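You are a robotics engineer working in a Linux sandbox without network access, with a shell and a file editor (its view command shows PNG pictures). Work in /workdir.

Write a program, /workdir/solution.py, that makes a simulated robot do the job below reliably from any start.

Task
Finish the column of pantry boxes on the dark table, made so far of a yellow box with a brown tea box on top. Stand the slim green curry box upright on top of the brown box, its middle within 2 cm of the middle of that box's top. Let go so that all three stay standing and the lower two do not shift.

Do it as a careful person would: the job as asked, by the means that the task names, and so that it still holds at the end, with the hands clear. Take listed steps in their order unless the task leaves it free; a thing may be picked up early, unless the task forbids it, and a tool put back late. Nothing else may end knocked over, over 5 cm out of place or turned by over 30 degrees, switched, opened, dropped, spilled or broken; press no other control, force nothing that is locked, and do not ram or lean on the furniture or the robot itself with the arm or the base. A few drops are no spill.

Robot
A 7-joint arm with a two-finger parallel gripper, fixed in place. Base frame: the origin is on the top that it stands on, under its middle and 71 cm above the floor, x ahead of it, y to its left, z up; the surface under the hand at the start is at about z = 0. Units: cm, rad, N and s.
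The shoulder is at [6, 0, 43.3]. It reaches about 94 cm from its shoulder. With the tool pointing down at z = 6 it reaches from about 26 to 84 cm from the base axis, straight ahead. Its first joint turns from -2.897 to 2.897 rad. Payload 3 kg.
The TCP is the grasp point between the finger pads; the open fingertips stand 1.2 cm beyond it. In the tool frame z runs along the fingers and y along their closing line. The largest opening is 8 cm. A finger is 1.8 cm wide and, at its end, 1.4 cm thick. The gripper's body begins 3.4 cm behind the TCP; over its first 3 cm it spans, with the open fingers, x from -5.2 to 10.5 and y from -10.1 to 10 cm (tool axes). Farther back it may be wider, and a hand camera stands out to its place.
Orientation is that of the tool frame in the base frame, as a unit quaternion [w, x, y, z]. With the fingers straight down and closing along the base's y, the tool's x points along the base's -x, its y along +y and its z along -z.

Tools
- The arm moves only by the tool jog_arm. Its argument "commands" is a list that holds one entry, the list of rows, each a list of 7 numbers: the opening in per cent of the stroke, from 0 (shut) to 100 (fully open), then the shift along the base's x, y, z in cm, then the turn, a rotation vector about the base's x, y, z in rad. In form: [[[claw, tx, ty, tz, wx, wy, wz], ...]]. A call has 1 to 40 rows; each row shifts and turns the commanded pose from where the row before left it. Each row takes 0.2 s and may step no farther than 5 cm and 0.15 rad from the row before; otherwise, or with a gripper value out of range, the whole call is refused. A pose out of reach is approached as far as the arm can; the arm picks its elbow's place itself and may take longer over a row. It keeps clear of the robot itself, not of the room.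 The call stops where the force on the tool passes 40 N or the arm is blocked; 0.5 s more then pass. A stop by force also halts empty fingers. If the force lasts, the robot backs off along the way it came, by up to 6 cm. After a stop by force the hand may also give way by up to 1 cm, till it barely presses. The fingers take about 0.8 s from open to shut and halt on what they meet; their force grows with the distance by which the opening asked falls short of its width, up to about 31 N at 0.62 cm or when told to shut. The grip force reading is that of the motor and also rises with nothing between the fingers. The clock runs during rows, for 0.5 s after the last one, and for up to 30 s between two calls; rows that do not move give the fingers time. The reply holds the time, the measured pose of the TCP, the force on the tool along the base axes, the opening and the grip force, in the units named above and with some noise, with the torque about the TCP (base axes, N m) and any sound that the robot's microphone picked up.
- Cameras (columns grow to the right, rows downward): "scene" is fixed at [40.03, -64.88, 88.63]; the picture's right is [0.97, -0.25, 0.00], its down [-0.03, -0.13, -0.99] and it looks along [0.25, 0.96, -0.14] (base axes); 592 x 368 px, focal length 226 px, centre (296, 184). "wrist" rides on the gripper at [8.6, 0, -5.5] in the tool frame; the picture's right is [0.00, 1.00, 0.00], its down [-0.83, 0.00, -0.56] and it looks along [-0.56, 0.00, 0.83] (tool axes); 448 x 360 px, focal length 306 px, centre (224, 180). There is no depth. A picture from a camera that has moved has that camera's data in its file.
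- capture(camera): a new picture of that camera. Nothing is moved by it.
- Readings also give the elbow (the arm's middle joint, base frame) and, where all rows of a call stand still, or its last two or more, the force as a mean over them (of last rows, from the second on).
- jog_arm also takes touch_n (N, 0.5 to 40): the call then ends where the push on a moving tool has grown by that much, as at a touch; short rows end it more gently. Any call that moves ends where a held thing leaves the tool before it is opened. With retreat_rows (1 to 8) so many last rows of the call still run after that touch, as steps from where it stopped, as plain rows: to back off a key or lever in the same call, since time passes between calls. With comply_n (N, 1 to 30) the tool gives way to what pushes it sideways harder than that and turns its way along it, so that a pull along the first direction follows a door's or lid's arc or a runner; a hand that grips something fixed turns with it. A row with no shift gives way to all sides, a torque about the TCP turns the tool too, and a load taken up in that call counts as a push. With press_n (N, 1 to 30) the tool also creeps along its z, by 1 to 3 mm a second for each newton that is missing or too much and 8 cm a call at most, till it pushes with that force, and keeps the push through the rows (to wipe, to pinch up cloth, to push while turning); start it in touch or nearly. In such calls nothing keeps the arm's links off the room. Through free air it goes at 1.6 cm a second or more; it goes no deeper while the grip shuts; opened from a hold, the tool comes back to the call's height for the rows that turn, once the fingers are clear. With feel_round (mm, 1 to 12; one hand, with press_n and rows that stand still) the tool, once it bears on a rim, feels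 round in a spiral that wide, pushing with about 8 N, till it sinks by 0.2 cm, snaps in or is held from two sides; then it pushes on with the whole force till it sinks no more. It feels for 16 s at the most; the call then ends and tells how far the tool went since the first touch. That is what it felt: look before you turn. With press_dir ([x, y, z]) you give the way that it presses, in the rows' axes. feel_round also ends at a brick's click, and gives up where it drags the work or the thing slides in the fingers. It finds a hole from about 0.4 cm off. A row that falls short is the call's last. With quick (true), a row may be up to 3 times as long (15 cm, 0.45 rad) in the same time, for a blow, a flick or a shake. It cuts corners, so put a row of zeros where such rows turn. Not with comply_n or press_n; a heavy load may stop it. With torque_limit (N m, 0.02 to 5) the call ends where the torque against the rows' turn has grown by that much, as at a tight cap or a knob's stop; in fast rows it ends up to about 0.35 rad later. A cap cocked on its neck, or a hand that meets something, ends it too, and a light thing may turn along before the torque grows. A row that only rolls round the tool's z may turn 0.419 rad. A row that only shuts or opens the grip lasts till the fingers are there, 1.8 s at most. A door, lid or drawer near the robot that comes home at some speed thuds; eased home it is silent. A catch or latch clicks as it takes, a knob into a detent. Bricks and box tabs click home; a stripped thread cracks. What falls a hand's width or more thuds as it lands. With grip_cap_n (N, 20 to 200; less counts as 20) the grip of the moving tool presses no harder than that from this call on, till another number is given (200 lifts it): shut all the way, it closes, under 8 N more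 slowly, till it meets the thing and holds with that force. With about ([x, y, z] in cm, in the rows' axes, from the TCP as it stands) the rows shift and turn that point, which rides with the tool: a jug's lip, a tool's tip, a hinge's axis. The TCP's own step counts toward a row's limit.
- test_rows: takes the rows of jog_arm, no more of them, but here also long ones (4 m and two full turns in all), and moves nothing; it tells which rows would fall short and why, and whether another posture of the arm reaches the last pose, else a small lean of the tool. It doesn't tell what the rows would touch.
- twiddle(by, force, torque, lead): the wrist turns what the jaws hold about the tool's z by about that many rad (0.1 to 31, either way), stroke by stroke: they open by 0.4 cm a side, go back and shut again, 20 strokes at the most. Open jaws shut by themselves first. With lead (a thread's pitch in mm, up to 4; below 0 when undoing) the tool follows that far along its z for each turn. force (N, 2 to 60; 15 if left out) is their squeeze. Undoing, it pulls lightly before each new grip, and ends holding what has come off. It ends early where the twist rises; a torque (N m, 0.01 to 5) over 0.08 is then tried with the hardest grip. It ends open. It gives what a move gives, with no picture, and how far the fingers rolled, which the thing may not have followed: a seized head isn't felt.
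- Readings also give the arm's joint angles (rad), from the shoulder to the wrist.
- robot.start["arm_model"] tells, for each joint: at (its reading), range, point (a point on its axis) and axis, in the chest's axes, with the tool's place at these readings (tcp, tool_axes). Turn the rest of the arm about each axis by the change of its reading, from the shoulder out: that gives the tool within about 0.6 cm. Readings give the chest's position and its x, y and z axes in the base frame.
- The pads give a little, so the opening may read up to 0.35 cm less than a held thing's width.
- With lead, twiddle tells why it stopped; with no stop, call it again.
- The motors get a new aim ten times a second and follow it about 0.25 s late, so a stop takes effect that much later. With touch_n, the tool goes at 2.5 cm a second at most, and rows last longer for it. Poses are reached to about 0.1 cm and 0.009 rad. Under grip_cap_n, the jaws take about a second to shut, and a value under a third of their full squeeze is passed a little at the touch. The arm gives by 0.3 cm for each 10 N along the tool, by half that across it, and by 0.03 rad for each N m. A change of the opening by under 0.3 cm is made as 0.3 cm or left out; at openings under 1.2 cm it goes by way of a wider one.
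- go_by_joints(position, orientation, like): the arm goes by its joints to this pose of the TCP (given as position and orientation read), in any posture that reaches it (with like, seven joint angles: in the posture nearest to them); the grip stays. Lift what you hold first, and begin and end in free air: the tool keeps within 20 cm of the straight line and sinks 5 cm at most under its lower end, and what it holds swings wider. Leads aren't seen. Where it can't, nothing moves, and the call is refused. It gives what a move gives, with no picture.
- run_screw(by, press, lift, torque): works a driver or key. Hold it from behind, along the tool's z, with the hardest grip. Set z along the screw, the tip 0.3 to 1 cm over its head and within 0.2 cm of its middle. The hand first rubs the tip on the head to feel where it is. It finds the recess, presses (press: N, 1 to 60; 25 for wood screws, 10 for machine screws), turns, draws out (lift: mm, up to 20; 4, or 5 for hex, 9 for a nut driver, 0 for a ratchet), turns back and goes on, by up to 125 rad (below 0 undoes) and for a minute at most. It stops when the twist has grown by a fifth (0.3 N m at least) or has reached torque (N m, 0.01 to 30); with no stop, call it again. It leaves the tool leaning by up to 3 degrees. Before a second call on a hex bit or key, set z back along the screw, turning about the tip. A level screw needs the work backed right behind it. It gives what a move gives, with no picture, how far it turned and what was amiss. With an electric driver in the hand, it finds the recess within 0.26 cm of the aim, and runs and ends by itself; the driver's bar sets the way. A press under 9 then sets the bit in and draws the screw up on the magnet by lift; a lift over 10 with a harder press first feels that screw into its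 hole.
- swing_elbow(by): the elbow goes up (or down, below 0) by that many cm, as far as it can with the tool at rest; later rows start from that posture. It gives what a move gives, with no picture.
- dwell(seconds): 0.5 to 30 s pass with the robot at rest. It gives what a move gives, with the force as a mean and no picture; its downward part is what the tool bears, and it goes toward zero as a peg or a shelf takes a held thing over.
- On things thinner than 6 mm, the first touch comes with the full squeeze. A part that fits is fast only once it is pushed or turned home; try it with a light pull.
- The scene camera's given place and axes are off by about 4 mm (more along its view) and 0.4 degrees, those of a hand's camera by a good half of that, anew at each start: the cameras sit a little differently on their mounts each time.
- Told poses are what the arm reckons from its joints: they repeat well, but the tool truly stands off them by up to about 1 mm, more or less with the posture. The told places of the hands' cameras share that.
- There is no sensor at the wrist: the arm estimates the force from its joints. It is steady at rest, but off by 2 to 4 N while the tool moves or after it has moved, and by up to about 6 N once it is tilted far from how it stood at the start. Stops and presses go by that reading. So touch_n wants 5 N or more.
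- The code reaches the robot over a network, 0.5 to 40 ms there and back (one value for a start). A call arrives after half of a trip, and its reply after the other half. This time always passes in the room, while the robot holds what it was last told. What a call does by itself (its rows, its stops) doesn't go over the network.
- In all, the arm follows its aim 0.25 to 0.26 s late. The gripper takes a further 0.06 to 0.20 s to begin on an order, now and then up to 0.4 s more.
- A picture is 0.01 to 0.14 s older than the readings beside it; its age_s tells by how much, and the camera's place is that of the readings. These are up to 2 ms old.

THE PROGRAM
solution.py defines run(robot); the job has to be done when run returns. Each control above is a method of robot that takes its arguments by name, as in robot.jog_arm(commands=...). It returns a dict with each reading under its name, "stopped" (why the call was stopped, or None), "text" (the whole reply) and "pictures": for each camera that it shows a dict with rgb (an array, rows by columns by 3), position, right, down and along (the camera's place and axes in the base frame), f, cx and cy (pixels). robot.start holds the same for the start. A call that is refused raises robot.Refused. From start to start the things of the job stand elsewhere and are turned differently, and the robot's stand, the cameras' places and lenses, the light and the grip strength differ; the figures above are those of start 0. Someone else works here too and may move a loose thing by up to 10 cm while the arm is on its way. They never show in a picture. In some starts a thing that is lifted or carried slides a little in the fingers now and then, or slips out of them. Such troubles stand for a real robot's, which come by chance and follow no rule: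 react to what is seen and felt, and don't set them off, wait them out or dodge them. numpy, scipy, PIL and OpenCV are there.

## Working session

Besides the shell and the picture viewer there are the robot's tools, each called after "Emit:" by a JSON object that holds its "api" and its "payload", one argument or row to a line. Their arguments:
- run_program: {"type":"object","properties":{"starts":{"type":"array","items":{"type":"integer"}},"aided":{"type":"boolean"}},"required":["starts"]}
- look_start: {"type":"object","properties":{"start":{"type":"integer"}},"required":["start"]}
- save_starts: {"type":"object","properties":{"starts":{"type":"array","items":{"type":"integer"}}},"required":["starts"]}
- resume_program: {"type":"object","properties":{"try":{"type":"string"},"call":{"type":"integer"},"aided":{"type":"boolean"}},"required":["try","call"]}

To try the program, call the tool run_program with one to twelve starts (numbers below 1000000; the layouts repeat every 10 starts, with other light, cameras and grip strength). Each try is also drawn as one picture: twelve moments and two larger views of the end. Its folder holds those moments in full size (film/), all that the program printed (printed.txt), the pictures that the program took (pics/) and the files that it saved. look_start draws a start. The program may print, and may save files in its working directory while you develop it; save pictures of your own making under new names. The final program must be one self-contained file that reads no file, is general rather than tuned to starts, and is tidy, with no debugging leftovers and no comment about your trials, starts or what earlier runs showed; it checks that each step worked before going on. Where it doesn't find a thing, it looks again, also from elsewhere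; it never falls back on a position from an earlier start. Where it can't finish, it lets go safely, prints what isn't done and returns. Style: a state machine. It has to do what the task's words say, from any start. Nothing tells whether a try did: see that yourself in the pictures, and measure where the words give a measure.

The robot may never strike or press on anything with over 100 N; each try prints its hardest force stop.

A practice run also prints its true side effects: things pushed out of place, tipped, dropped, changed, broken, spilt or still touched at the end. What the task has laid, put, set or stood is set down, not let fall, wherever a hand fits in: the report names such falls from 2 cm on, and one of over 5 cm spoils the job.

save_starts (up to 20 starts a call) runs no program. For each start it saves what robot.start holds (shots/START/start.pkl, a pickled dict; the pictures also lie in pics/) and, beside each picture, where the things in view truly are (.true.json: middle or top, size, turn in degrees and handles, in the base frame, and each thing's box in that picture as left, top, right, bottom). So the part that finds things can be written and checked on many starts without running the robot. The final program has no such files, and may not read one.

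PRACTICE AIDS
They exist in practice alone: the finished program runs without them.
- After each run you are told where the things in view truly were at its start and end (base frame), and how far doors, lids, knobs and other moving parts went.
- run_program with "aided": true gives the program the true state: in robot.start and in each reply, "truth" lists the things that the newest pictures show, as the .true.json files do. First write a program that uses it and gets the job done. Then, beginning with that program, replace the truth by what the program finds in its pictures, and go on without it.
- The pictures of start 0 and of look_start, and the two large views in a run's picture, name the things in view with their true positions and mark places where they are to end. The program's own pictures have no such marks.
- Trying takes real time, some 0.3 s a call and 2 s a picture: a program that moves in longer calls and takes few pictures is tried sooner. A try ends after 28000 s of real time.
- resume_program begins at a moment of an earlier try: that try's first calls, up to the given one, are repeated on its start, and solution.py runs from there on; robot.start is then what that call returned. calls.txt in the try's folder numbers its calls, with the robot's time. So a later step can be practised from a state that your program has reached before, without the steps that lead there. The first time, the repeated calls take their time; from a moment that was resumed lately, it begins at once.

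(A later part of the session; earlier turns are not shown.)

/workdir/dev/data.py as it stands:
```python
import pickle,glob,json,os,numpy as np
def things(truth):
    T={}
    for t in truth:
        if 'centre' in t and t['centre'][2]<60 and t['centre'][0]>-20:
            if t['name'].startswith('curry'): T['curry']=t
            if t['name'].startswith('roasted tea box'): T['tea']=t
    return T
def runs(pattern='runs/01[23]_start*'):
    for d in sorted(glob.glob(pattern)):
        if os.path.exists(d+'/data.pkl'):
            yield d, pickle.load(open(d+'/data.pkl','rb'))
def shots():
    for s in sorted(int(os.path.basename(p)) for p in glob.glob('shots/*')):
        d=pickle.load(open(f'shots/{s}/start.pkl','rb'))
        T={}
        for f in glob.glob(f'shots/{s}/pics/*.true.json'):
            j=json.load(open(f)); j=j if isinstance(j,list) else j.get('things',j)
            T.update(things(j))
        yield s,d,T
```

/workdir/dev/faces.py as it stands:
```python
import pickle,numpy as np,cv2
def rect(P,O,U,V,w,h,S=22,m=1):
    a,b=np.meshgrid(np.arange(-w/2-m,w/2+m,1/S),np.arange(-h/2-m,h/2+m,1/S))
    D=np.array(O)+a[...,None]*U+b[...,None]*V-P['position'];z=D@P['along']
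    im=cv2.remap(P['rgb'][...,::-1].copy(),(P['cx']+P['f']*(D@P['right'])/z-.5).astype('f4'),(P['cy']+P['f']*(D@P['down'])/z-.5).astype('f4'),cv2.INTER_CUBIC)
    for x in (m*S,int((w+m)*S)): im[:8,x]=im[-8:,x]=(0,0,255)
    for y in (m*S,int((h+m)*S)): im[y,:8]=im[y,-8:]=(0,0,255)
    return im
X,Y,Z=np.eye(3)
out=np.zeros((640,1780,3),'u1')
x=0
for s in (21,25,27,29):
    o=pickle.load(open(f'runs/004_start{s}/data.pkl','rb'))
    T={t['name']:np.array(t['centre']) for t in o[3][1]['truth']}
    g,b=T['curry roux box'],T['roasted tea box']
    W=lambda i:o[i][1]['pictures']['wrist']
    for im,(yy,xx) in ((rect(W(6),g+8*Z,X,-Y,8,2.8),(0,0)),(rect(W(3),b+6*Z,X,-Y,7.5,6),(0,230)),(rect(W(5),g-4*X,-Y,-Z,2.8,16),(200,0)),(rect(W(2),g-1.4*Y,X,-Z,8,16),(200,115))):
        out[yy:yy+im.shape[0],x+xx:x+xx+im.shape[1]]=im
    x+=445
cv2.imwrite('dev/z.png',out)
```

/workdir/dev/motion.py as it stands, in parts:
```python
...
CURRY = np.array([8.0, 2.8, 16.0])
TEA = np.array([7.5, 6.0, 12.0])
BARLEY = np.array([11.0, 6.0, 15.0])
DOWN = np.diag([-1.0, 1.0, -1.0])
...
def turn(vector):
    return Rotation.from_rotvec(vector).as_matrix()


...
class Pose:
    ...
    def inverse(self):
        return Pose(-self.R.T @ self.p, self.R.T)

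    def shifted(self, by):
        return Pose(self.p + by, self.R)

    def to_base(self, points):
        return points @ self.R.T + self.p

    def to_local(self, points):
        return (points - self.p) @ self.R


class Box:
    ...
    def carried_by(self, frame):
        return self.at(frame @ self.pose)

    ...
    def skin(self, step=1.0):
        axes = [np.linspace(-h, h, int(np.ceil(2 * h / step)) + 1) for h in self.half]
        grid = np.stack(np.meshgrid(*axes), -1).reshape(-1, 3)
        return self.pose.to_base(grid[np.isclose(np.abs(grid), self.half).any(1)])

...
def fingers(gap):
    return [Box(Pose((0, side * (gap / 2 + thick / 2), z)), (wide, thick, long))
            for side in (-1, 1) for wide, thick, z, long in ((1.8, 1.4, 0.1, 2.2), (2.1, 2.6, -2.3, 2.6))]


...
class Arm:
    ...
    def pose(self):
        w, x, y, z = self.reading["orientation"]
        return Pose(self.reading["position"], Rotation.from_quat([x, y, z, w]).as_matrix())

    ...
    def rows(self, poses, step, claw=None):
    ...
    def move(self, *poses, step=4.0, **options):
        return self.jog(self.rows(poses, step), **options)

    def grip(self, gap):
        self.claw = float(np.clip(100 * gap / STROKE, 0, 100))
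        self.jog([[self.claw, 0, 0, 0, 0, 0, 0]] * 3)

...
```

```bash
cd /workdir && python - <<'EOF'
import pickle,numpy as np,cv2
d=pickle.load(open('shots/8/start.pkl','rb')); print(np.round(d['arm_model']['range'],2).tolist(), d['joint angles'])
L=pickle.load(open('runs/018_start8/data.pkl','rb'))
for n,x,r in L: print(n,r['text'][:330],'\n')
ims=[x['pictures']['wrist']['rgb'][...,::-1] for n,x,r in L]
cv2.imwrite('dev/z.png',np.hstack(ims))
EOF
```

```text
[[-2.86, 2.86], [-1.73, 1.73], [-2.86, 2.86], [0.1, 3.04], [-2.86, 2.86], [-0.58, 3.12], [-3.65, 2.08]] [-0.093, -0.777, 0.812, 2.358, 0.543, 1.405, 0.452]
front clock: 5.1
position: [20.05, 74.82, 36.53]
orientation: [-0.043, 0.519, 0.854, -0.008]
wrist_force: [2.0, 2.4, 1.2]
moment: [-0.35, 0.14, 0.14]
finger_gap: 8.0
finger_force: 0.1
joint angles: [-1.171, -1.208, 1.772, 1.025, 1.243, 1.618, 2.075]
elbow: [1.69, 30.9, 53.0]
out of reach, approached as far as the arm can: row 9 (row 9 

cfront clock: 6.1
position: [20.56, 74.56, 36.99]
orientation: [-0.039, 0.53, 0.847, -0.008]
wrist_force: [3.4, 0.2, -0.9]
moment: [0.05, 0.31, 0.11]
finger_gap: 8.0
finger_force: 0.0
joint angles: [-1.164, -1.377, 1.482, 1.019, 1.529, 1.768, 2.072]
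elbow: [1.3, 31.61, 50.1]
out of reach, approached as far as the arm can: row 1 (row 1: 

ctop clock: 6.9
position: [20.63, 74.26, 37.2]
orientation: [-0.039, 0.534, 0.845, -0.008]
wrist_force: [2.8, 1.8, -0.4]
moment: [-0.37, 0.23, 0.09]
finger_gap: 8.0
finger_force: 0.0
joint angles: [-1.154, -1.375, 1.478, 1.038, 1.524, 1.77, 2.07]
elbow: [0.99, 31.51, 50.2]
out of reach, approached as far as the arm can: row 1 (row 1: 

c2 clock: 10.1
position: [38.79, 49.94, 47.26]
orientation: [-0.388, 0.002, 0.922, 0.001]
wrist_force: [1.4, 1.2, 3.8]
moment: [-0.07, -0.33, -0.01]
finger_gap: 8.0
finger_force: 0.1
joint angles: [-1.578, -1.03, 1.646, 1.241, 1.379, 2.416, 0.489]
elbow: [14.39, 27.3, 59.09]
joints allow a turn about the tool's z of: [1.571, -4.189 
```

View /workdir/dev/z.png

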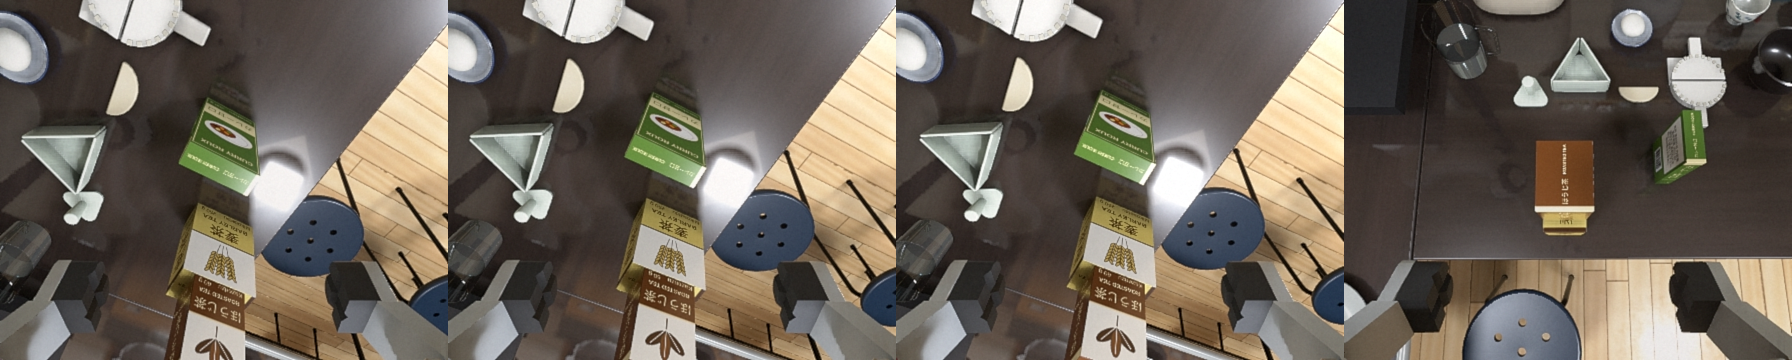

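```bash
cd /workdir && python - <<'EOF'
import pickle,numpy as np,cv2
src=open('dev/faces.py').read().split('X,Y,Z=')[0]; exec(src)
X,Y,Z=np.eye(3)
L=pickle.load(open('runs/018_start8/data.pkl','rb')); W=L[0][1]['pictures']['wrist']
g=np.array([21.8,68.7,8]); t=np.array([30,50,21.]); b=t-13.5*Z
M=pickle.load(open('runs/015_start8/data.pkl','rb'))
R=pickle.load(open('runs/012_start7/data.pkl','rb')); H=R[1][1]['pictures']['wrist']; t7=np.array([25,50,21.])
R0=pickle.load(open('runs/012_start0/data.pkl','rb'))
ims=[rect(W,g+1.4*Y,-X,-Z,8,16,20),rect(M[1][1]['pictures']['wrist'],g+4*X,Y,-Z,2.8,16,20),rect(M[3][1]['pictures']['wrist'],np.array([21.8,78.4,2.8]),X,-Y,8,16,20),
 rect(M[4][1]['pictures']['wrist'],np.array([21.8,70.4,1.4]),X,-Z,8,2.8,20),
 rect(H,t7+3*Y,-X,-Z,7.5,12,20),rect(H,t7-13.5*Z+3*Y,-X,-Z,11,15,20),rect(H,t7+3.75*X,Y,-Z,6,12,20),rect(L[3][1]['pictures']['wrist'],t+6*Z,X,-Y,7.5,6,20)]
cv2.imwrite('dev/z.png',np.hstack([np.pad(i,((0,362-i.shape[0]),(0,4),(0,0))) for i in ims]))
EOF
```

```text
(no output)
```

View /workdir/dev/z.png

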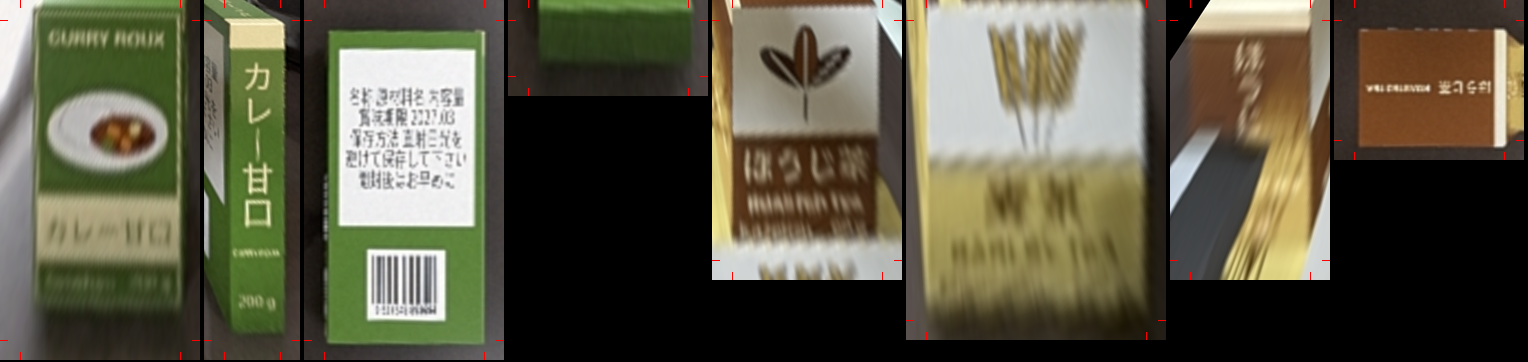

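```bash
cd /workdir && cat runs/017_start8/calls.txt | tail -8; cat > dev/exp.py <<'EOF'

import pickle
def run(robot):
    np.set_printoptions(suppress=True,precision=2,linewidth=150)
    arm = Arm(robot); log=[]; arm.claw=0
    def cap(n,c='wrist'):
        x=robot.capture(camera=c); log.append((n,x,arm.reading))
        t=[t for t in x['truth'] if 'curry' in t['name']]
        print(n,arm.pose.p,arm.gap,arm.reading['finger_force'],arm.reading['wrist_force'],bool(arm.reading['stopped']),t and (t[0]['centre'],t[0]['yaw'],t[0]['tilt']))
    arm.move(arm.pose.shifted(-4*Z),step=1); cap('low')
    arm.grip(8); robot.dwell(seconds=.5); cap('open')
    arm.move(arm.pose.shifted(4*Z),step=1); cap('up')
EOF
cat dev/motion.py dev/exp.py > solution.py
```

```text
22 37.9 s jog_arm
23 37.9 s capture
24 40.0 s jog_arm
25 40.1 s capture
26 41.4 s jog_arm
27 41.5 s capture
28 43.0 s jog_arm
29 43.0 s capture
```

Emit:
{"api": "resume_program", "payload": {
  "try": "017_start8",
  "call": 29,
  "aided": true
}}

```text
start 8: the program ran to its end; ended at 48 s after 7 calls; force stops 0; side effects: curry tipped; picture: runs/019_start8/film.png
truly, at the start (base frame, cm): curry roux box middle [21.8, 68.7, 8.0], turned 180.0 degrees; roasted tea box middle [30.0, 50.0, 21.0], turned 180.0 degrees
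truly, at the end (base frame, cm): curry roux box middle [22.4, 78.4, 4.7], turned -180.0 degrees; roasted tea box middle [30.0, 50.0, 21.0], turned 180.0 degrees; dumpling press middle [6.8, 77.0, 0.9], turned 90.0 degrees; barley tea box middle [30.0, 50.0, 7.5], turned 180.0 degrees
low [22.46 78.33  2.51] 8.0 35.1 [1.6, -0.5, -1.1] False ([22.5, 78.4, 1.9], 180.0, 90)
open [22.46 78.34  2.49] 8.0 0.2 [1.2, -0.9, -0.8] False ([22.5, 78.4, 1.4], -180.0, 90)
up [22.45 78.33  6.43] 8.0 0.1 [1.4, 2.1, -0.6] False ([22.4, 78.4, 4.7], -180.0, 90)
```

```bash
cd /workdir && cat > dev/exp.py <<'EOF'

import pickle
def run(robot):
    np.set_printoptions(suppress=True,precision=2,linewidth=150)
    arm = Arm(robot); log=[]
    def cap(n,c='wrist'):
        x=robot.capture(camera=c); log.append((n,x,arm.reading))
        t=[t for t in x['truth'] if 'curry' in t['name']]
        print(n,arm.pose.p,arm.gap,arm.reading['finger_force'],arm.reading['wrist_force'],bool(arm.reading['stopped']),t and (t[0]['centre'],t[0]['yaw'],t[0]['tilt']))
        return t and t[0]
    c=np.array([21.8,72.0,1.4]); R=turn(Z*-np.pi/2)@turn(Y*.7)@DOWN
    arm.grip(8)
    print(arm.move(Pose(c+[0,0,12],R)),arm.joints)
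    roll=0.08
    Rr=turn(Y*-roll)@R
    tipA=np.array([-.9,4*np.sign(-R[0,1]),1.2])
    def at(x,z,R): return Pose(np.array([x,c[1],z])-R@tipA,R)
    arm.move(at(17.0,4,Rr),step=2)
    arm.move(at(17.0,2.4,Rr),step=.5,touch_n=6)
    arm.move(at(18.0,2.4,Rr),step=.3); cap('push')
    arm.move(at(18.2,2.4,R),step=.1,touch_n=25); cap('roll')
    arm.move(at(18.2,.4,R),step=.3,touch_n=25); cap('in')
    arm.grip(0); t=cap('shut')
    box=Pose(t['centre'],np.eye(3)); G=box.inverse()@arm.pose
    arm.move(arm.pose.shifted(Z*5),step=1); cap('lift')
    end=Pose([16,50,8],turn(Z*.5)@turn(X*-np.pi/2))@G
    print(arm.move(arm.pose.shifted(Z*15),end.shifted(Z*5),step=2)); cap('up')
    arm.move(end.shifted(-Z),step=.2,touch_n=5); cap('down')
    arm.grip(8); cap('open')
    for k in range(4):
        arm.move(arm.pose.shifted(Z*1),step=.1); cap('out')
    pickle.dump(log,open('data.pkl','wb'))
EOF
cat dev/motion.py dev/exp.py > solution.py
```

```text
(no output)
```

Emit:
{"api": "resume_program", "payload": {
  "try": "015_start8",
  "call": 14,
  "aided": true
}}

```text
start 8: the program ran to its end; ended at 88 s after 31 calls; force stops 1, the hardest at 40 N; side effects: curry tipped; curry is still touched; picture: runs/020_start8/film.png
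truly, at the start (base frame, cm): curry roux box middle [21.8, 68.7, 8.0], turned 180.0 degrees; roasted tea box middle [30.0, 50.0, 21.0], turned 180.0 degrees
truly, at the end (base frame, cm): curry roux box middle [20.9, 65.2, 13.5], turned -171.0 degrees; roasted tea box middle [30.0, 50.0, 21.0], turned 180.0 degrees; barley tea box middle [30.0, 50.0, 7.5], turned 180.0 degrees; folded dumpling skin middle [7.5, 65.0, 0.4], turned 90.0 degrees; dumpling press middle [6.8, 77.0, 0.9], turned 90.0 degrees; rice ball mould middle [1.8, 53.0, 2.0], turned 90.0 degrees; dumpling press leaf middle [1.4, 77.0, 1.1], turned to -0.0 degrees (shut 0.0, open 180.0); matcha bowl middle [3.0, 92.0, 3.6], turned 90.0 degrees; bamboo tea whisk middle [6.0, 102.0, 5.2], turned 90.0 degrees
truly, parts that move: dumpling press leaf turns from 0 (shut) to 180 (open) degrees: -0 at the start, -0 to -0 on the way, -0 at the end
True [-1.06 -1.18  2.3   1.61  2.07  0.57  1.61]
push [21.81 71.87  4.26] 8.0 0.0 [0.3, -0.3, -1.4] False ([21.9, 78.4, 1.4], -180.0, 90)
roll [22.2  71.96  4.29] 7.97 0.0 [-1.0, -1.4, 9.5] False ([22.1, 78.5, 1.4], -179.0, 90)
in [22.21 71.89  3.39] 8.0 1.3 [-0.4, -1.2, 1.5] True ([22.2, 78.5, 1.4], -179.0, 90)
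shut [22.24 71.93  3.44] 7.97 35.0 [-0.7, -0.3, 1.9] False ([22.2, 78.5, 1.5], -179.0, 90)
lift [22.28 71.85  8.4 ] 7.97 34.8 [0.9, -0.1, 0.9] False ([22.2, 78.5, 6.4], -179.0, 90)
False
up [20.02 65.7  22.27] 7.97 34.6 [1.4, 2.2, -1.3] False ([19.7, 70.7, 17.5], -171.0, 117)
down [20.   65.56 22.14] 7.97 35.2 [0.9, 1.3, -1.1] False ([19.7, 70.5, 17.3], -171.0, 118)
open [19.98 65.57 22.1 ] 8.0 0.1 [1.9, 0.4, -1.9] False ([21.1, 64.5, 13.6], -172.0, 173)
out [19.99 65.57 22.09] 8.0 0.8 [3.0, 0.1, -2.1] False ([21.0, 65.1, 13.5], -171.0, 170)
out [19.99 65.57 22.09] 8.0 0.3 [3.0, 0.1, -2.1] False ([20.9, 65.1, 13.5], -171.0, 170)
out [19.99 65.57 22.09] 8.0 0.4 [3.0, 0.2, -2.2] False ([20.9, 65.2, 13.5], -171.0, 170)
out [19.99 65.57 22.09] 8.0 0.5 [2.9, 0.1, -2.2] False ([20.9, 65.2, 13.5], -171.0, 170)
```

```bash
cd /workdir && cat > dev/vision.py <<'EOF'


# ---------------------------------------------------------------- vision

COLOURS = ("green", "brown", "yellow")


def ramp(x, zero, one):
    return np.clip((x - zero) / (one - zero), 0, 1)


def bilinear(table, layer, u, v):
    u, v = np.clip(u, 0, table.shape[2] - 1.001), np.clip(v, 0, table.shape[1] - 1.001)
    i, j = v.astype(int), u.astype(int)
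    a, b, flat, row = v - i, u - j, table.ravel(), table.shape[2]
    k = (layer * table.shape[1] + i) * row + j
    return (1 - a) * ((1 - b) * flat[k] + b * flat[k + 1]) + a * ((1 - b) * flat[k + row] + b * flat[k + row + 1])


class Carton:
    def __init__(self, size, colour, prints):
        self.size, self.colour = size, colour
        faces = [(axis, side, (-1, 1), (-1, 1)) for axis in range(3) for side in (-1, 1)]
        self.quads = np.array([self.quad(*patch) for patch in faces + prints])
        self.printed = np.arange(len(self.quads)) >= len(faces)

    def quad(self, axis, side, first, second):
        corners = np.zeros((4, 3))
        corners[:, axis] = side
        corners[:, (axis + 1) % 3] = np.array(first)[[0, 1, 1, 0]]
        corners[:, (axis + 2) % 3] = np.array(second)[[0, 0, 1, 1]]
        return corners[::-side] * self.size / 2


COMMON_PRINT = [(0, -1, (-1, 1), (0.85, 1)), (0, 1, (-1, 1), (0.85, 1)), (2, 1, (0.85, 1), (-1, 1)),
                (1, -1, (-0.25, 0.88), (-0.87, 0.87)), (1, -1, (-0.85, -0.4), (-0.5, 0.5))]
CURRY_BOX = Carton(CURRY, "green", COMMON_PRINT + [(1, 1, (0, 0.46), (-0.68, 0.68)), (1, 1, (-0.6, -0.18), (-1, 1))])
TEA_BOX = Carton(TEA, "brown", COMMON_PRINT + [(1, 1, (-0.08, 1), (-1, 1))])
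BARLEY_BOX = Carton(BARLEY, "yellow", COMMON_PRINT + [(1, 1, (-0.08, 1), (-1, 1))])


class View:
    def __init__(self, picture, hand=()):
        self.pose = Pose(picture["position"], np.transpose([picture[k] for k in ("right", "down", "along")]))
        self.f, self.centre = picture["f"], np.array([picture["cx"], picture["cy"]])
        rgb = cv2.GaussianBlur(np.float32(picture["rgb"]) / 255, (0, 0), 0.7)
        hue, sat, val = cv2.split(cv2.cvtColor(rgb, cv2.COLOR_RGB2HSV))
        lit = ramp(val, 0.04, 0.08)
        self.colour = {"green": ramp(hue, 58, 70) * ramp(hue, 125, 108) * ramp(sat, 0.16, 0.34) * lit,
                       "brown": ramp(hue, 6, 12) * ramp(hue, 37, 32) * ramp(sat + 0.25 * ramp(val, 0.3, 0.5), 0.42, 0.56) * lit,
                       "yellow": ramp(hue, 34, 39) * ramp(hue, 62, 55) * ramp(sat, 0.36, 0.48) * lit}
        self.pale = ramp(val, 0.25, 0.45) * ramp(sat, 0.5, 0.35)
        self.hand = self.cover(hand)
        logs = np.log(rgb + 0.1)
        gx, gy = (cv2.Sobel(logs, cv2.CV_32F, *d) / 8 * ~self.hand[..., None] for d in ((1, 0), (0, 1)))
        self.edges = np.pad(np.array([(gx * gx).mean(2), (gx * gy).mean(2), (gy * gy).mean(2)]), ((0, 0), (1, 1), (1, 1)))

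    def project(self, points):
        local = self.pose.to_local(points)
        return self.centre + self.f * local[..., :2] / np.maximum(local[..., 2:], 0.5)

    def on_level(self, pixel, z):
        ray = self.pose.R @ np.r_[(pixel - self.centre) / self.f, 1]
        return self.pose.p + ray * (z - self.pose.p[2]) / min(ray[2], -1e-3)

    def cover(self, boxes):
        mask = np.zeros(self.pale.shape, np.uint8)
        for box in boxes:
            points = box.skin(2.0)
            points = points[self.pose.to_local(points)[:, 2] > 1]
            if len(points) > 2:
                cv2.fillConvexPoly(mask, cv2.convexHull(self.project(points).astype(np.int32)), 1)
        return cv2.dilate(mask, np.ones((7, 7))) > 0


class Match:
    def __init__(self, view, carton, occluders=()):
        self.view, self.carton = view, carton
        colour, pale = view.colour[carton.colour], view.pale
        plain = colour + (1 - colour) * (0.8 * pale - 1)
        printed = (1 - colour) * (0.8 * pale - 0.4) - 0.8 * colour
        self.hidden = view.cover(occluders) & (colour < 0.5) | view.hand & (colour < 0.5)
        layers = np.array([plain, printed - plain, np.ones_like(plain), np.full_like(plain, -0.6)]) * ~self.hidden
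        self.sums = np.array([cv2.integral(layer, sdepth=cv2.CV_64F) for layer in layers])

    def outlines(self, p, R):
        quads = self.view.project(np.einsum("hij,qcj->hqci", R, self.carton.quads, optimize=True) + p[:, None, None])
        after = np.roll(quads, -1, 2)
        area = (quads[..., 0] * after[..., 1] - quads[..., 1] * after[..., 0]).sum(2) / 2
        which, patch = np.nonzero(area > 0)
        return which, patch, quads[which, patch], (after - quads)[which, patch], area[which, patch]

    def integral(self, layer, start, run, steps):
        t = np.linspace(0, 1, steps + 1)
        u, v = start[..., :1] + run[..., :1] * (t[1:] + t[:-1]) / 2, start[..., 1:] + run[..., 1:] * t
        layer = layer[:, None, None]
        return (bilinear(self.sums, layer, u, v[..., 1:]) - bilinear(self.sums, layer, u, v[..., :-1])).sum((1, 2))

    def score(self, p, R, steps=3, edge_weight=0.0):
        which, patch, start, run, _ = self.outlines(p, R)
        printed = self.carton.printed[patch]
        total = self.integral(printed.astype(int), start, run, steps)
        if edge_weight:
            t = (np.arange(steps) + 0.5) / steps
            u, v = (start[..., k:k + 1] + run[..., k:k + 1] * t + 0.5 for k in (0, 1))
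            xx, xy, yy = (bilinear(self.view.edges, k, u, v) for k in range(3))
            du, dv = run[..., :1], run[..., 1:]
            length = np.hypot(du, dv) + 1e-6
            across = np.sqrt(np.maximum(xx * dv * dv - 2 * xy * du * dv + yy * du * du, 0)) / length
            total += edge_weight * np.where(printed, 0.3, 1) * (across / (across + 0.04) * length / steps).sum((1, 2))
        return np.bincount(which, total, len(p))

    def support(self, pose):
        which, patch, start, run, area = self.outlines(pose.p[None], pose.R[None])
        printed = self.carton.printed[patch]
        seen = self.integral(np.full(len(patch), 2), start, run, 12)
        best = (seen * np.where(printed, -0.6, 1)).sum()
        return self.score(pose.p[None], pose.R[None], 12)[0] / max(best, 1), seen[~printed].sum() / max(area[~printed].sum(), 1)


def climb(score, start, spread, rounds=10, count=120):
    random = np.random.default_rng(0)
    best, mean, cov = np.array(start, float), np.array(start, float), np.diag(np.square(spread))
    for _ in range(rounds):
        tries = np.vstack([best, random.multivariate_normal(mean, cov, count)])
        elite = tries[np.argsort(-score(tries))[:count // 8]]
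        cov = 0.25 * cov + 0.75 * (elite - mean).T @ (elite - mean) / len(elite)
        best, mean = elite[0], elite.mean(0)
    return best


def resting(x, z, R):
    return np.c_[x[:, :2], np.full(len(x), z)], turn(x[:, 2:3] * Z) @ R
EOF
cat > dev/ev1.py <<'EOF'
import sys,time; sys.path.insert(0,'dev')
from data import *
exec(open('dev/motion.py').read()); exec(open('dev/vision.py').read())
np.set_printoptions(suppress=True,precision=2,linewidth=170)
def toolpose(r):
    w,x,y,z=r['orientation']; return Pose(r['position'],Rotation.from_quat([x,y,z,w]).as_matrix())
res={}
EW=float(sys.argv[1])
for d,L in runs('runs/013_start*'):
    for n,x,r in L:
        if n not in('over','high','near','at','side','up'): continue
        T=things(L[0][1]['truth']); T.update(things(x['truth']))
        tp=toolpose(r)
        V=View(x['pictures']['wrist'],[f.carried_by(tp) for f in fingers(r['finger_gap'])])
        g=Box(Pose(T['curry']['centre']),CURRY); t=Box(Pose(T['tea']['centre']),TEA); b=Box(t.pose.shifted(-13.5*Z),BARLEY)
        for k,box,Ms in (('curry',g,[(Match(V,CURRY_BOX,[t,b] if n!='up' else []),0)]),('tea',t,[(Match(V,TEA_BOX,[g]),0)]),('col',t,[(Match(V,TEA_BOX,[g]),0),(Match(V,BARLEY_BOX,[g,t]),-13.5)])):
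            if k=='curry' and n=='side': continue
            if k!='curry' and n in('near','at'): continue
            z=box.pose.p[2]
            f=lambda x,s,e: sum(M.score(*resting(x,z+dz,np.eye(3)),s,e) for M,dz in Ms)
            t0=time.time()
            x0=climb(lambda x:f(x,3,0),np.r_[box.pose.p[:2]+[1,-1],.15],[2,2,.3],6)
            x1=climb(lambda x:f(x,10,EW),x0,[.4,.4,.06],6)
            p,R=resting(x1[None],z,np.eye(3))
            res.setdefault((k,n),[]).append(np.r_[x1[:2]-box.pose.p[:2],np.degrees(x1[2]),Ms[0][0].support(Pose(p[0],R[0])),time.time()-t0])
for k,v in res.items():
    v=np.array(v); print(k,'mean',v.mean(0),'sd',v.std(0)[:3],'max',np.abs(v).max(0)[:3],'min',v.min(0)[3:5])
EOF
python dev/ev1.py 0; python dev/ev1.py 4
```

```text
('curry', 'over') mean [ 0.11  0.03 -0.02  0.86  1.    0.08] sd [0.21 0.26 0.58] max [0.45 0.53 0.88] min [0.76 1.  ]
('tea', 'over') mean [ 1.01 -0.98  6.69  0.39  0.96  0.07] sd [ 1.65  2.54 15.77] max [ 4.95  7.57 56.43] min [0.07 0.55]
('col', 'over') mean [ 0.34 -0.4   1.24  0.36  1.    0.13] sd [1.07 1.53 2.19] max [3.79 5.42 6.04] min [-0.06  0.98]
('curry', 'high') mean [-0.02 -0.03 -0.05  0.92  1.    0.06] sd [0.21 0.2  0.36] max [0.42 0.33 0.78] min [0.86 1.  ]
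('tea', 'high') mean [ 1.28  0.37 -0.49  0.71  0.68  0.07] sd [3.66 1.67 5.78] max [13.37  5.85 18.12] min [0.52 0.15]
('col', 'high') mean [ 0.05 -0.12  0.52  0.64  0.64  0.12] sd [0.25 0.26 0.68] max [0.52 0.63 1.91] min [0. 0.]
('curry', 'near') mean [ 0.02 -0.06 -0.18  0.86  1.    0.06] sd [0.21 0.17 0.36] max [0.4  0.32 0.71] min [0.73 0.98]
('curry', 'at') mean [ 0.06 -0.03 -0.09  0.76  0.74  0.06] sd [0.28 0.22 0.75] max [0.5  0.33 1.76] min [0.42 0.59]
('tea', 'side') mean [ 2.13 -3.76  6.31  0.3   0.99  0.07] sd [ 0.97  1.48 25.42] max [ 3.42  5.56 53.17] min [0.02 0.93]
('col', 'side') mean [ 0.81 -1.67 -6.97  0.29  0.99  0.13] sd [ 1.08  2.1  11.78] max [ 2.94  5.33 26.92] min [0.02 0.93]
('curry', 'up') mean [-0.03 -0.03  0.11  0.85  1.    0.06] sd [0.24 0.2  0.33] max [0.3  0.35 0.73] min [0.74 1.  ]
('tea', 'up') mean [2.99 1.07 7.45 0.53 0.29 0.06] sd [ 3.32  2.06 10.52] max [ 9.54  5.34 34.15] min [0.27 0.1 ]
('col', 'up') mean [0.71 0.01 0.95 0.41 0.21 0.11] sd [0.52 0.15 2.93] max [1.27 0.29 6.1 ] min [0.2  0.11]
('curry', 'over') mean [0.06 0.   0.28 0.85 1.   0.11] sd [0.22 0.25 0.86] max [0.5  0.49 2.98] min [0.74 1.  ]
('tea', 'over') mean [ 0.72 -1.12  5.91  0.38  0.96  0.1 ] sd [ 1.58  2.45 16.07] max [ 4.58  7.52 57.44] min [0.07 0.58]
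('col', 'over') mean [ 0.39 -0.52  1.05  0.36  1.    0.2 ] sd [1.19 1.56 3.43] max [ 4.24  5.63 11.67] min [-0.07  0.95]
('curry', 'high') mean [-0.01 -0.03 -0.07  0.92  1.    0.08] sd [0.2  0.2  0.39] max [0.41 0.32 0.67] min [0.86 1.  ]
('tea', 'high') mean [ 1.19  0.28 -0.82  0.71  0.67  0.11] sd [3.67 1.28 3.82] max [13.34  4.45 13.43] min [0.52 0.15]
('col', 'high') mean [ 0.05 -0.11  0.27  0.64  0.63  0.2 ] sd [0.25 0.26 0.39] max [0.55 0.54 0.99] min [0. 0.]
('curry', 'near') mean [ 0.03 -0.05 -0.15  0.86  1.    0.09] sd [0.2  0.17 0.35] max [0.4  0.31 0.74] min [0.73 0.98]
('curry', 'at') mean [ 0.05 -0.01 -0.08  0.76  0.74  0.09] sd [0.29 0.24 0.62] max [0.51 0.49 1.55] min [0.42 0.59]
('tea', 'side') mean [ 2.32 -3.67  7.36  0.29  0.99  0.11] sd [ 1.03  1.49 26.62] max [ 3.53  5.65 56.55] min [0.02 0.93]
('col', 'side') mean [ 0.85 -1.65 -5.83  0.28  0.99  0.2 ] sd [1.07 2.03 9.99] max [ 2.99  5.3  26.08] min [0.02 0.93]
('curry', 'up') mean [-0.04 -0.03 -0.04  0.85  1.    0.09] sd [0.24 0.2  0.26] max [0.32 0.34 0.52] min [0.74 1.  ]
('tea', 'up') mean [2.96 1.1  6.03 0.49 0.28 0.09] sd [ 3.24  1.91 10.83] max [ 9.47  5.38 32.98] min [0.3 0.1]
('col', 'up') mean [ 0.71 -0.05 -0.52  0.38  0.2   0.15] sd [0.5  0.18 1.36] max [1.24 0.36 2.45] min [0.18 0.11]
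```

```bash
cd /workdir && cat > dev/show.py <<'EOF'
import sys,time; sys.path.insert(0,'dev')
from data import *
exec(open('dev/motion.py').read()); exec(open('dev/vision.py').read())
def toolpose(r):
    w,x,y,z=r['orientation']; return Pose(r['position'],Rotation.from_quat([x,y,z,w]).as_matrix())
R=dict(runs()); rows=[[],[],[],[]]
for k in ('runs/013_start30','runs/013_start33','runs/013_start34','runs/013_start35','runs/013_start38','runs/013_start39'):
    L={n:(x,r) for n,x,r in R[k]}
    for j,n in enumerate(('over','side')):
        x,r=L[n]; T=things(L['over'][0]['truth'])
        V=View(x['pictures']['wrist'])
        c=V.project(np.array(T['tea']['centre'])).astype(int)
        m=np.dstack([V.pale,V.colour['yellow'],V.colour['brown']])*255
        for i,im in enumerate((x['pictures']['wrist']['rgb'][...,::-1],m.astype('u1'))):
            rows[2*j+i].append(cv2.resize(cv2.getRectSubPix(im.copy(),(180,150),(float(c[0]),float(c[1]))),None,fx=1.5,fy=1.5))
cv2.imwrite('dev/z.png',np.vstack([np.hstack(r) for r in rows]))
EOF
python dev/show.py
```

```text
(no output)
```

View /workdir/dev/z.png

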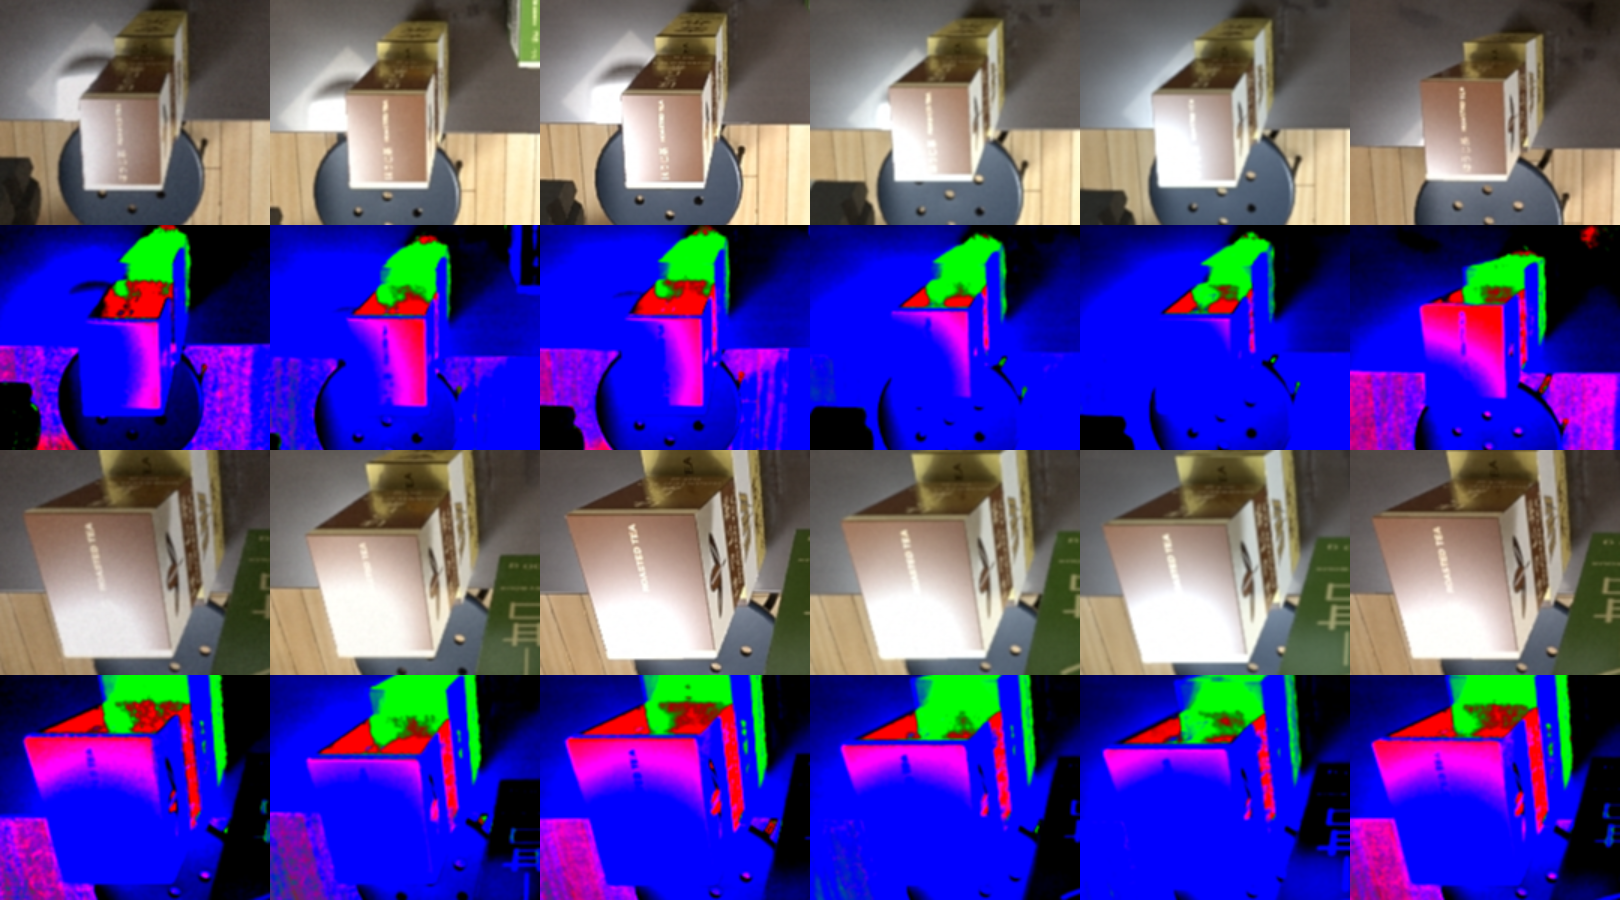

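```bash
cd /workdir && sed -i 's/ramp(sat + 0.25 \* ramp(val, 0.3, 0.5), 0.42, 0.56) \* lit/ramp(sat, 0.38, 0.52) * lit/' dev/vision.py && cat > dev/ev2.py <<'EOF'
import sys,time; sys.path.insert(0,'dev')
from data import *
exec(open('dev/motion.py').read()); exec(open('dev/vision.py').read())
np.set_printoptions(suppress=True,precision=2,linewidth=170)
def toolpose(r):
    w,x,y,z=r['orientation']; return Pose(r['position'],Rotation.from_quat([x,y,z,w]).as_matrix())
res={}
for d,L in runs('runs/013_start*'):
    for n,x,r in L:
        T=things(L[0][1]['truth']); T.update(things(x['truth']))
        if n not in('over','side','high','shut','lift3','lift','above'): continue
        tp=toolpose(r)
        V=View(x['pictures']['wrist'],[f.carried_by(tp) for f in fingers(r['finger_gap'])])
        g=Box(Pose(T['curry']['centre']),CURRY); t=Box(Pose(T['tea']['centre']),TEA); b=Box(t.pose.shifted(-13.5*Z),BARLEY)
        if n in('over','side','high'):
          Ms=[(Match(V,TEA_BOX,[g]),0),(Match(V,BARLEY_BOX,[g,t]),-13.5)]
          for EW in (10,40):
            f=lambda x,s,e: sum(M.score(*resting(x,21+dz,np.eye(3)),s,e) for M,dz in Ms)
            t0=time.time()
            G=np.array(list(itertools.product(np.arange(-2.4,2.5,.3),np.arange(-2.4,2.5,.3),(-.07,0,.07))))+np.r_[t.pose.p[:2]+.1,.02]
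            x0=G[np.argmax(f(G,6,EW))]
            x1=climb(lambda x:f(x,10,EW),x0,[.2,.2,.04],4)
            p,R=resting(x1[None],21,np.eye(3))
            res.setdefault(('col',n,EW),[]).append(np.r_[x1[:2]-t.pose.p[:2],np.degrees(x1[2]),Ms[0][0].support(Pose(p[0],R[0])),time.time()-t0])
        if n in('shut','lift3','lift','above') and r['finger_gap']>2:
          if n=='shut': nominal=tp.inverse()@g.pose
          M=Match(V,CURRY_BOX)
          def poses(x): return tp.to_base(nominal.p+x[:,:3]), tp.R@turn(x[:,3:])@nominal.R
          for EW in (0,4):
            t0=time.time()
            x1=climb(lambda x:M.score(*poses(x),14,EW),np.zeros(6),[1,.3,1.2,.005,.12,.005],16)
            p,R=poses(x1[None])
            res.setdefault(('hand',n,EW),[]).append(np.r_[p[0]-g.pose.p,np.degrees(x1[3:]),M.support(Pose(p[0],R[0])),time.time()-t0])
            if EW and n=='lift': print(d,res[('hand',n,EW)][-1],x1[:3],T['curry']['tilt'])
for k,v in res.items():
    v=np.array(v); print(k,'mean',v.mean(0),'sd',v.std(0)[:-3],'max',np.abs(v).max(0)[:-3],'min',v.min(0)[-3:-1])
EOF
python dev/ev2.py
```

```text
runs/013_start30 [-0.32  0.11  0.29 -0.26  0.01  0.    0.77  0.64  0.2 ] [ 0.32  0.17 -0.3 ] 0
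runs/013_start33 [ 0.28 -0.35  0.14 -0.05  0.61  0.44  0.82  0.84  0.25] [ 0.28 -0.25  1.99] 0
runs/013_start34 [-0.39  0.37  0.53 -0.05 -0.06  0.13  0.77  0.61  0.15] [ 0.33  0.34 -0.51] 0
runs/013_start35 [-0.07  0.13 -0.3  -0.19 -0.21  0.34  0.83  0.72  0.24] [0.03 0.16 0.26] 1
runs/013_start36 [ 0.25 -0.03 -0.61  0.38 -0.05 -0.04  0.64  0.75  0.22] [-0.25  0.02  0.59] 0
runs/013_start37 [-0.03  0.02  0.22  0.04 -0.88  0.53  0.95  0.96  0.14] [ 0.21 -0.02 -0.2 ] 0
runs/013_start38 [ 0.12 -0.27  0.02 -0.12 -0.41  0.22  0.85  0.65  0.22] [-0.17 -0.26 -0.07] 0
runs/013_start39 [ 0.01 -0.14  0.03  0.02  0.1  -0.43  0.73  0.68  0.19] [ 0.02 -0.16 -0.03] 0
runs/013_start40 [ 0.4   0.17 -0.17  0.07 -0.2  -0.27  0.85  0.67  0.21] [-0.44  0.13  0.11] 1
runs/013_start41 [ 0.31 -0.18  0.03 -0.26  0.04 -0.37  0.67  0.81  0.22] [-0.06 -0.15  2.08] 0
('col', 'over', 10) mean [ 0.11 -0.11  0.37  0.    1.    0.22] sd [0.24 0.22 0.48] max [0.45 0.42 1.3 ] min [-0.14  1.  ]
('col', 'over', 40) mean [ 0.07 -0.09  0.04 -0.    1.    0.22] sd [0.26 0.2  0.84] max [0.45 0.43 2.61] min [-0.14  1.  ]
('col', 'high', 10) mean [ 0.05 -0.11  0.21  0.48  0.62  0.25] sd [0.25 0.25 0.4 ] max [0.57 0.52 0.87] min [0. 0.]
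('col', 'high', 40) mean [ 0.05 -0.11  0.11  0.48  0.61  0.24] sd [0.26 0.25 0.34] max [0.57 0.48 0.8 ] min [0. 0.]
('hand', 'shut', 0) mean [-0.02 -0.02  0.15  0.06 -0.33  0.03  0.8   0.66  0.11] sd [0.25 0.19 0.37 0.31 0.98 0.2 ] max [0.52 0.33 0.71 0.73 2.62 0.36] min [0.63 0.55]
('hand', 'shut', 4) mean [ 0.01 -0.03  0.06  0.06  0.17 -0.02  0.81  0.67  0.2 ] sd [0.24 0.18 0.33 0.27 0.46 0.18] max [0.42 0.31 0.64 0.58 1.27 0.39] min [0.63 0.56]
('hand', 'lift3', 0) mean [-0.05 -0.01  0.16 -0.1  -0.23  0.07  0.81  0.7   0.11] sd [0.27 0.17 0.34 0.22 0.6  0.32] max [0.49 0.39 0.72 0.56 1.55 0.83] min [0.67 0.55]
('hand', 'lift3', 4) mean [-0.07 -0.04  0.26 -0.07 -0.8   0.06  0.8   0.69  0.2 ] sd [0.24 0.18 0.48 0.25 1.73 0.18] max [0.45 0.33 1.39 0.51 6.14 0.38] min [0.66 0.56]
('hand', 'lift', 0) mean [-0.07  0.03  0.31  0.01 -1.36 -0.07  0.77  0.7   0.11] sd [0.27 0.17 0.46 0.22 1.03 0.27] max [0.51 0.39 0.98 0.53 3.87 0.45] min [0.63 0.58]
('hand', 'lift', 4) mean [ 0.05 -0.02  0.02 -0.04 -0.11  0.06  0.79  0.73  0.2 ] sd [0.25 0.21 0.3  0.18 0.36 0.32] max [0.4  0.37 0.61 0.38 0.88 0.53] min [0.64 0.61]
('col', 'side', 10) mean [ 0.06 -0.05  0.31  0.03  0.99  0.24] sd [0.27 0.19 0.37] max [0.48 0.34 0.91] min [-0.12  0.92]
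('col', 'side', 40) mean [ 0.07 -0.06  0.29  0.03  0.99  0.24] sd [0.25 0.2  0.27] max [0.47 0.39 0.79] min [-0.12  0.92]
('hand', 'above', 0) mean [-0.02 -0.03  0.41  0.16 -1.86 -0.03  0.8   0.69  0.11] sd [0.27 0.22 0.4  0.15 1.86 0.29] max [0.47 0.41 1.01 0.46 6.34 0.46] min [0.64 0.6 ]
('hand', 'above', 4) mean [-0.05 -0.03  0.32 -0.09 -1.09  0.03  0.8   0.71  0.19] sd [0.31 0.24 0.49 0.22 2.05 0.17] max [0.53 0.45 1.45 0.51 6.47 0.3 ] min [0.63 0.59]
```

```bash
cd /workdir && cat > dev/ev3.py <<'EOF'
import sys,time; sys.path.insert(0,'dev')
from data import *
exec(open('dev/motion.py').read()); exec(open('dev/vision.py').read())
np.set_printoptions(suppress=True,precision=2,linewidth=170)
def toolpose(r):
    w,x,y,z=r['orientation']; return Pose(r['position'],Rotation.from_quat([x,y,z,w]).as_matrix())
res={}
for d,L in runs():
    for n,x,r in L:
        T=things(L[0][1]['truth']); T.update(things(x['truth']))
        if n not in('shut','lift3','lift','above') or r['finger_gap']<2 or T['curry']['tilt']>1: continue
        tp=toolpose(r)
        V=View(x['pictures']['wrist'],[f.carried_by(tp) for f in fingers(r['finger_gap'])])
        g=Box(Pose(T['curry']['centre']),CURRY)
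        if n=='shut': nominal=tp.inverse()@g.pose; continue
        M=Match(V,CURRY_BOX)
        def poses(x): return tp.to_base(x[:,:3]+turn(x[:,3:])@nominal.p), tp.R@turn(x[:,3:])@nominal.R
        for key,EW,rounds,count in (('a',4,25,200),('b',12,25,200),('c',4,14,400)):
            t0=time.time()
            x1=climb(lambda x:M.score(*poses(x),14,EW),np.zeros(6),[1,.3,1.2,.005,.12,.005],rounds,count)
            p,R=poses(x1[None])
            res.setdefault((key),[]).append(np.r_[p[0]-g.pose.p,np.degrees(x1[3:]),M.support(Pose(p[0],R[0])),time.time()-t0])
            if abs(res[key][-1][4])>2.5: print(d,n,key,res[key][-1])
for k,v in res.items():
    v=np.array(v); print(k,'mean',v.mean(0),'sd',v.std(0)[:-3],'max',np.abs(v).max(0)[:-3],'min',v.min(0)[-3:-1])
EOF
python dev/ev3.py
```

```text
runs/012_start6 lift3 a [ 0.72 -0.04  3.24  0.15 11.13 -0.39  0.71  0.61  0.46]
runs/012_start6 lift3 b [ 0.3   0.07  0.81  0.3  -4.21  0.12  0.67  0.9   0.51]
runs/012_start6 lift3 c [ 0.14  0.01  0.83  0.35 -3.26  0.18  0.65  0.9   0.67]
runs/012_start7 lift3 b [ 0.52 -0.09  0.58  0.14 -4.44 -0.24  0.92  0.96  0.29]
runs/012_start7 above b [ 0.53 -0.04  0.53 -0.19 -4.64 -0.13  0.9   0.96  0.37]
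runs/013_start33 lift3 a [-0.54 -0.25  1.36 -0.05 -2.8   0.38  0.71  0.7   0.6 ]
runs/013_start33 lift a [ 0.31 -0.35  0.74 -0.09 -3.02  0.41  0.81  0.76  0.78]
runs/013_start37 lift3 b [ 0.25  0.05  0.27 -0.29 -3.2   0.35  0.94  0.96  0.49]
runs/013_start37 lift b [ 0.17  0.03  0.23 -0.04 -3.19  0.43  0.93  0.96  0.45]
runs/013_start37 above b [ 0.19  0.02  0.23 -0.35 -3.17  0.46  0.92  0.96  0.26]
runs/013_start38 lift3 a [ 0.19 -0.2   0.44 -0.26 -2.81  0.07  0.87  0.59  0.42]
a mean [ 0.1  -0.05  0.12 -0.   -0.08  0.02  0.79  0.7   0.56] sd [0.27 0.18 0.57 0.26 1.66 0.48] max [ 0.72  0.39  3.24  0.61 11.13  1.44] min [0.51 0.56]
b mean [ 0.12 -0.05  0.04 -0.02 -0.42 -0.02  0.79  0.71  0.56] sd [0.25 0.17 0.36 0.22 1.24 0.46] max [0.53 0.37 0.81 0.5  4.64 1.27] min [0.5  0.56]
c mean [ 0.07 -0.04  0.09  0.03 -0.33  0.06  0.79  0.71  0.64] sd [0.25 0.17 0.38 0.25 0.69 0.27] max [0.5  0.45 0.83 0.54 3.26 0.74] min [0.51 0.56]
```

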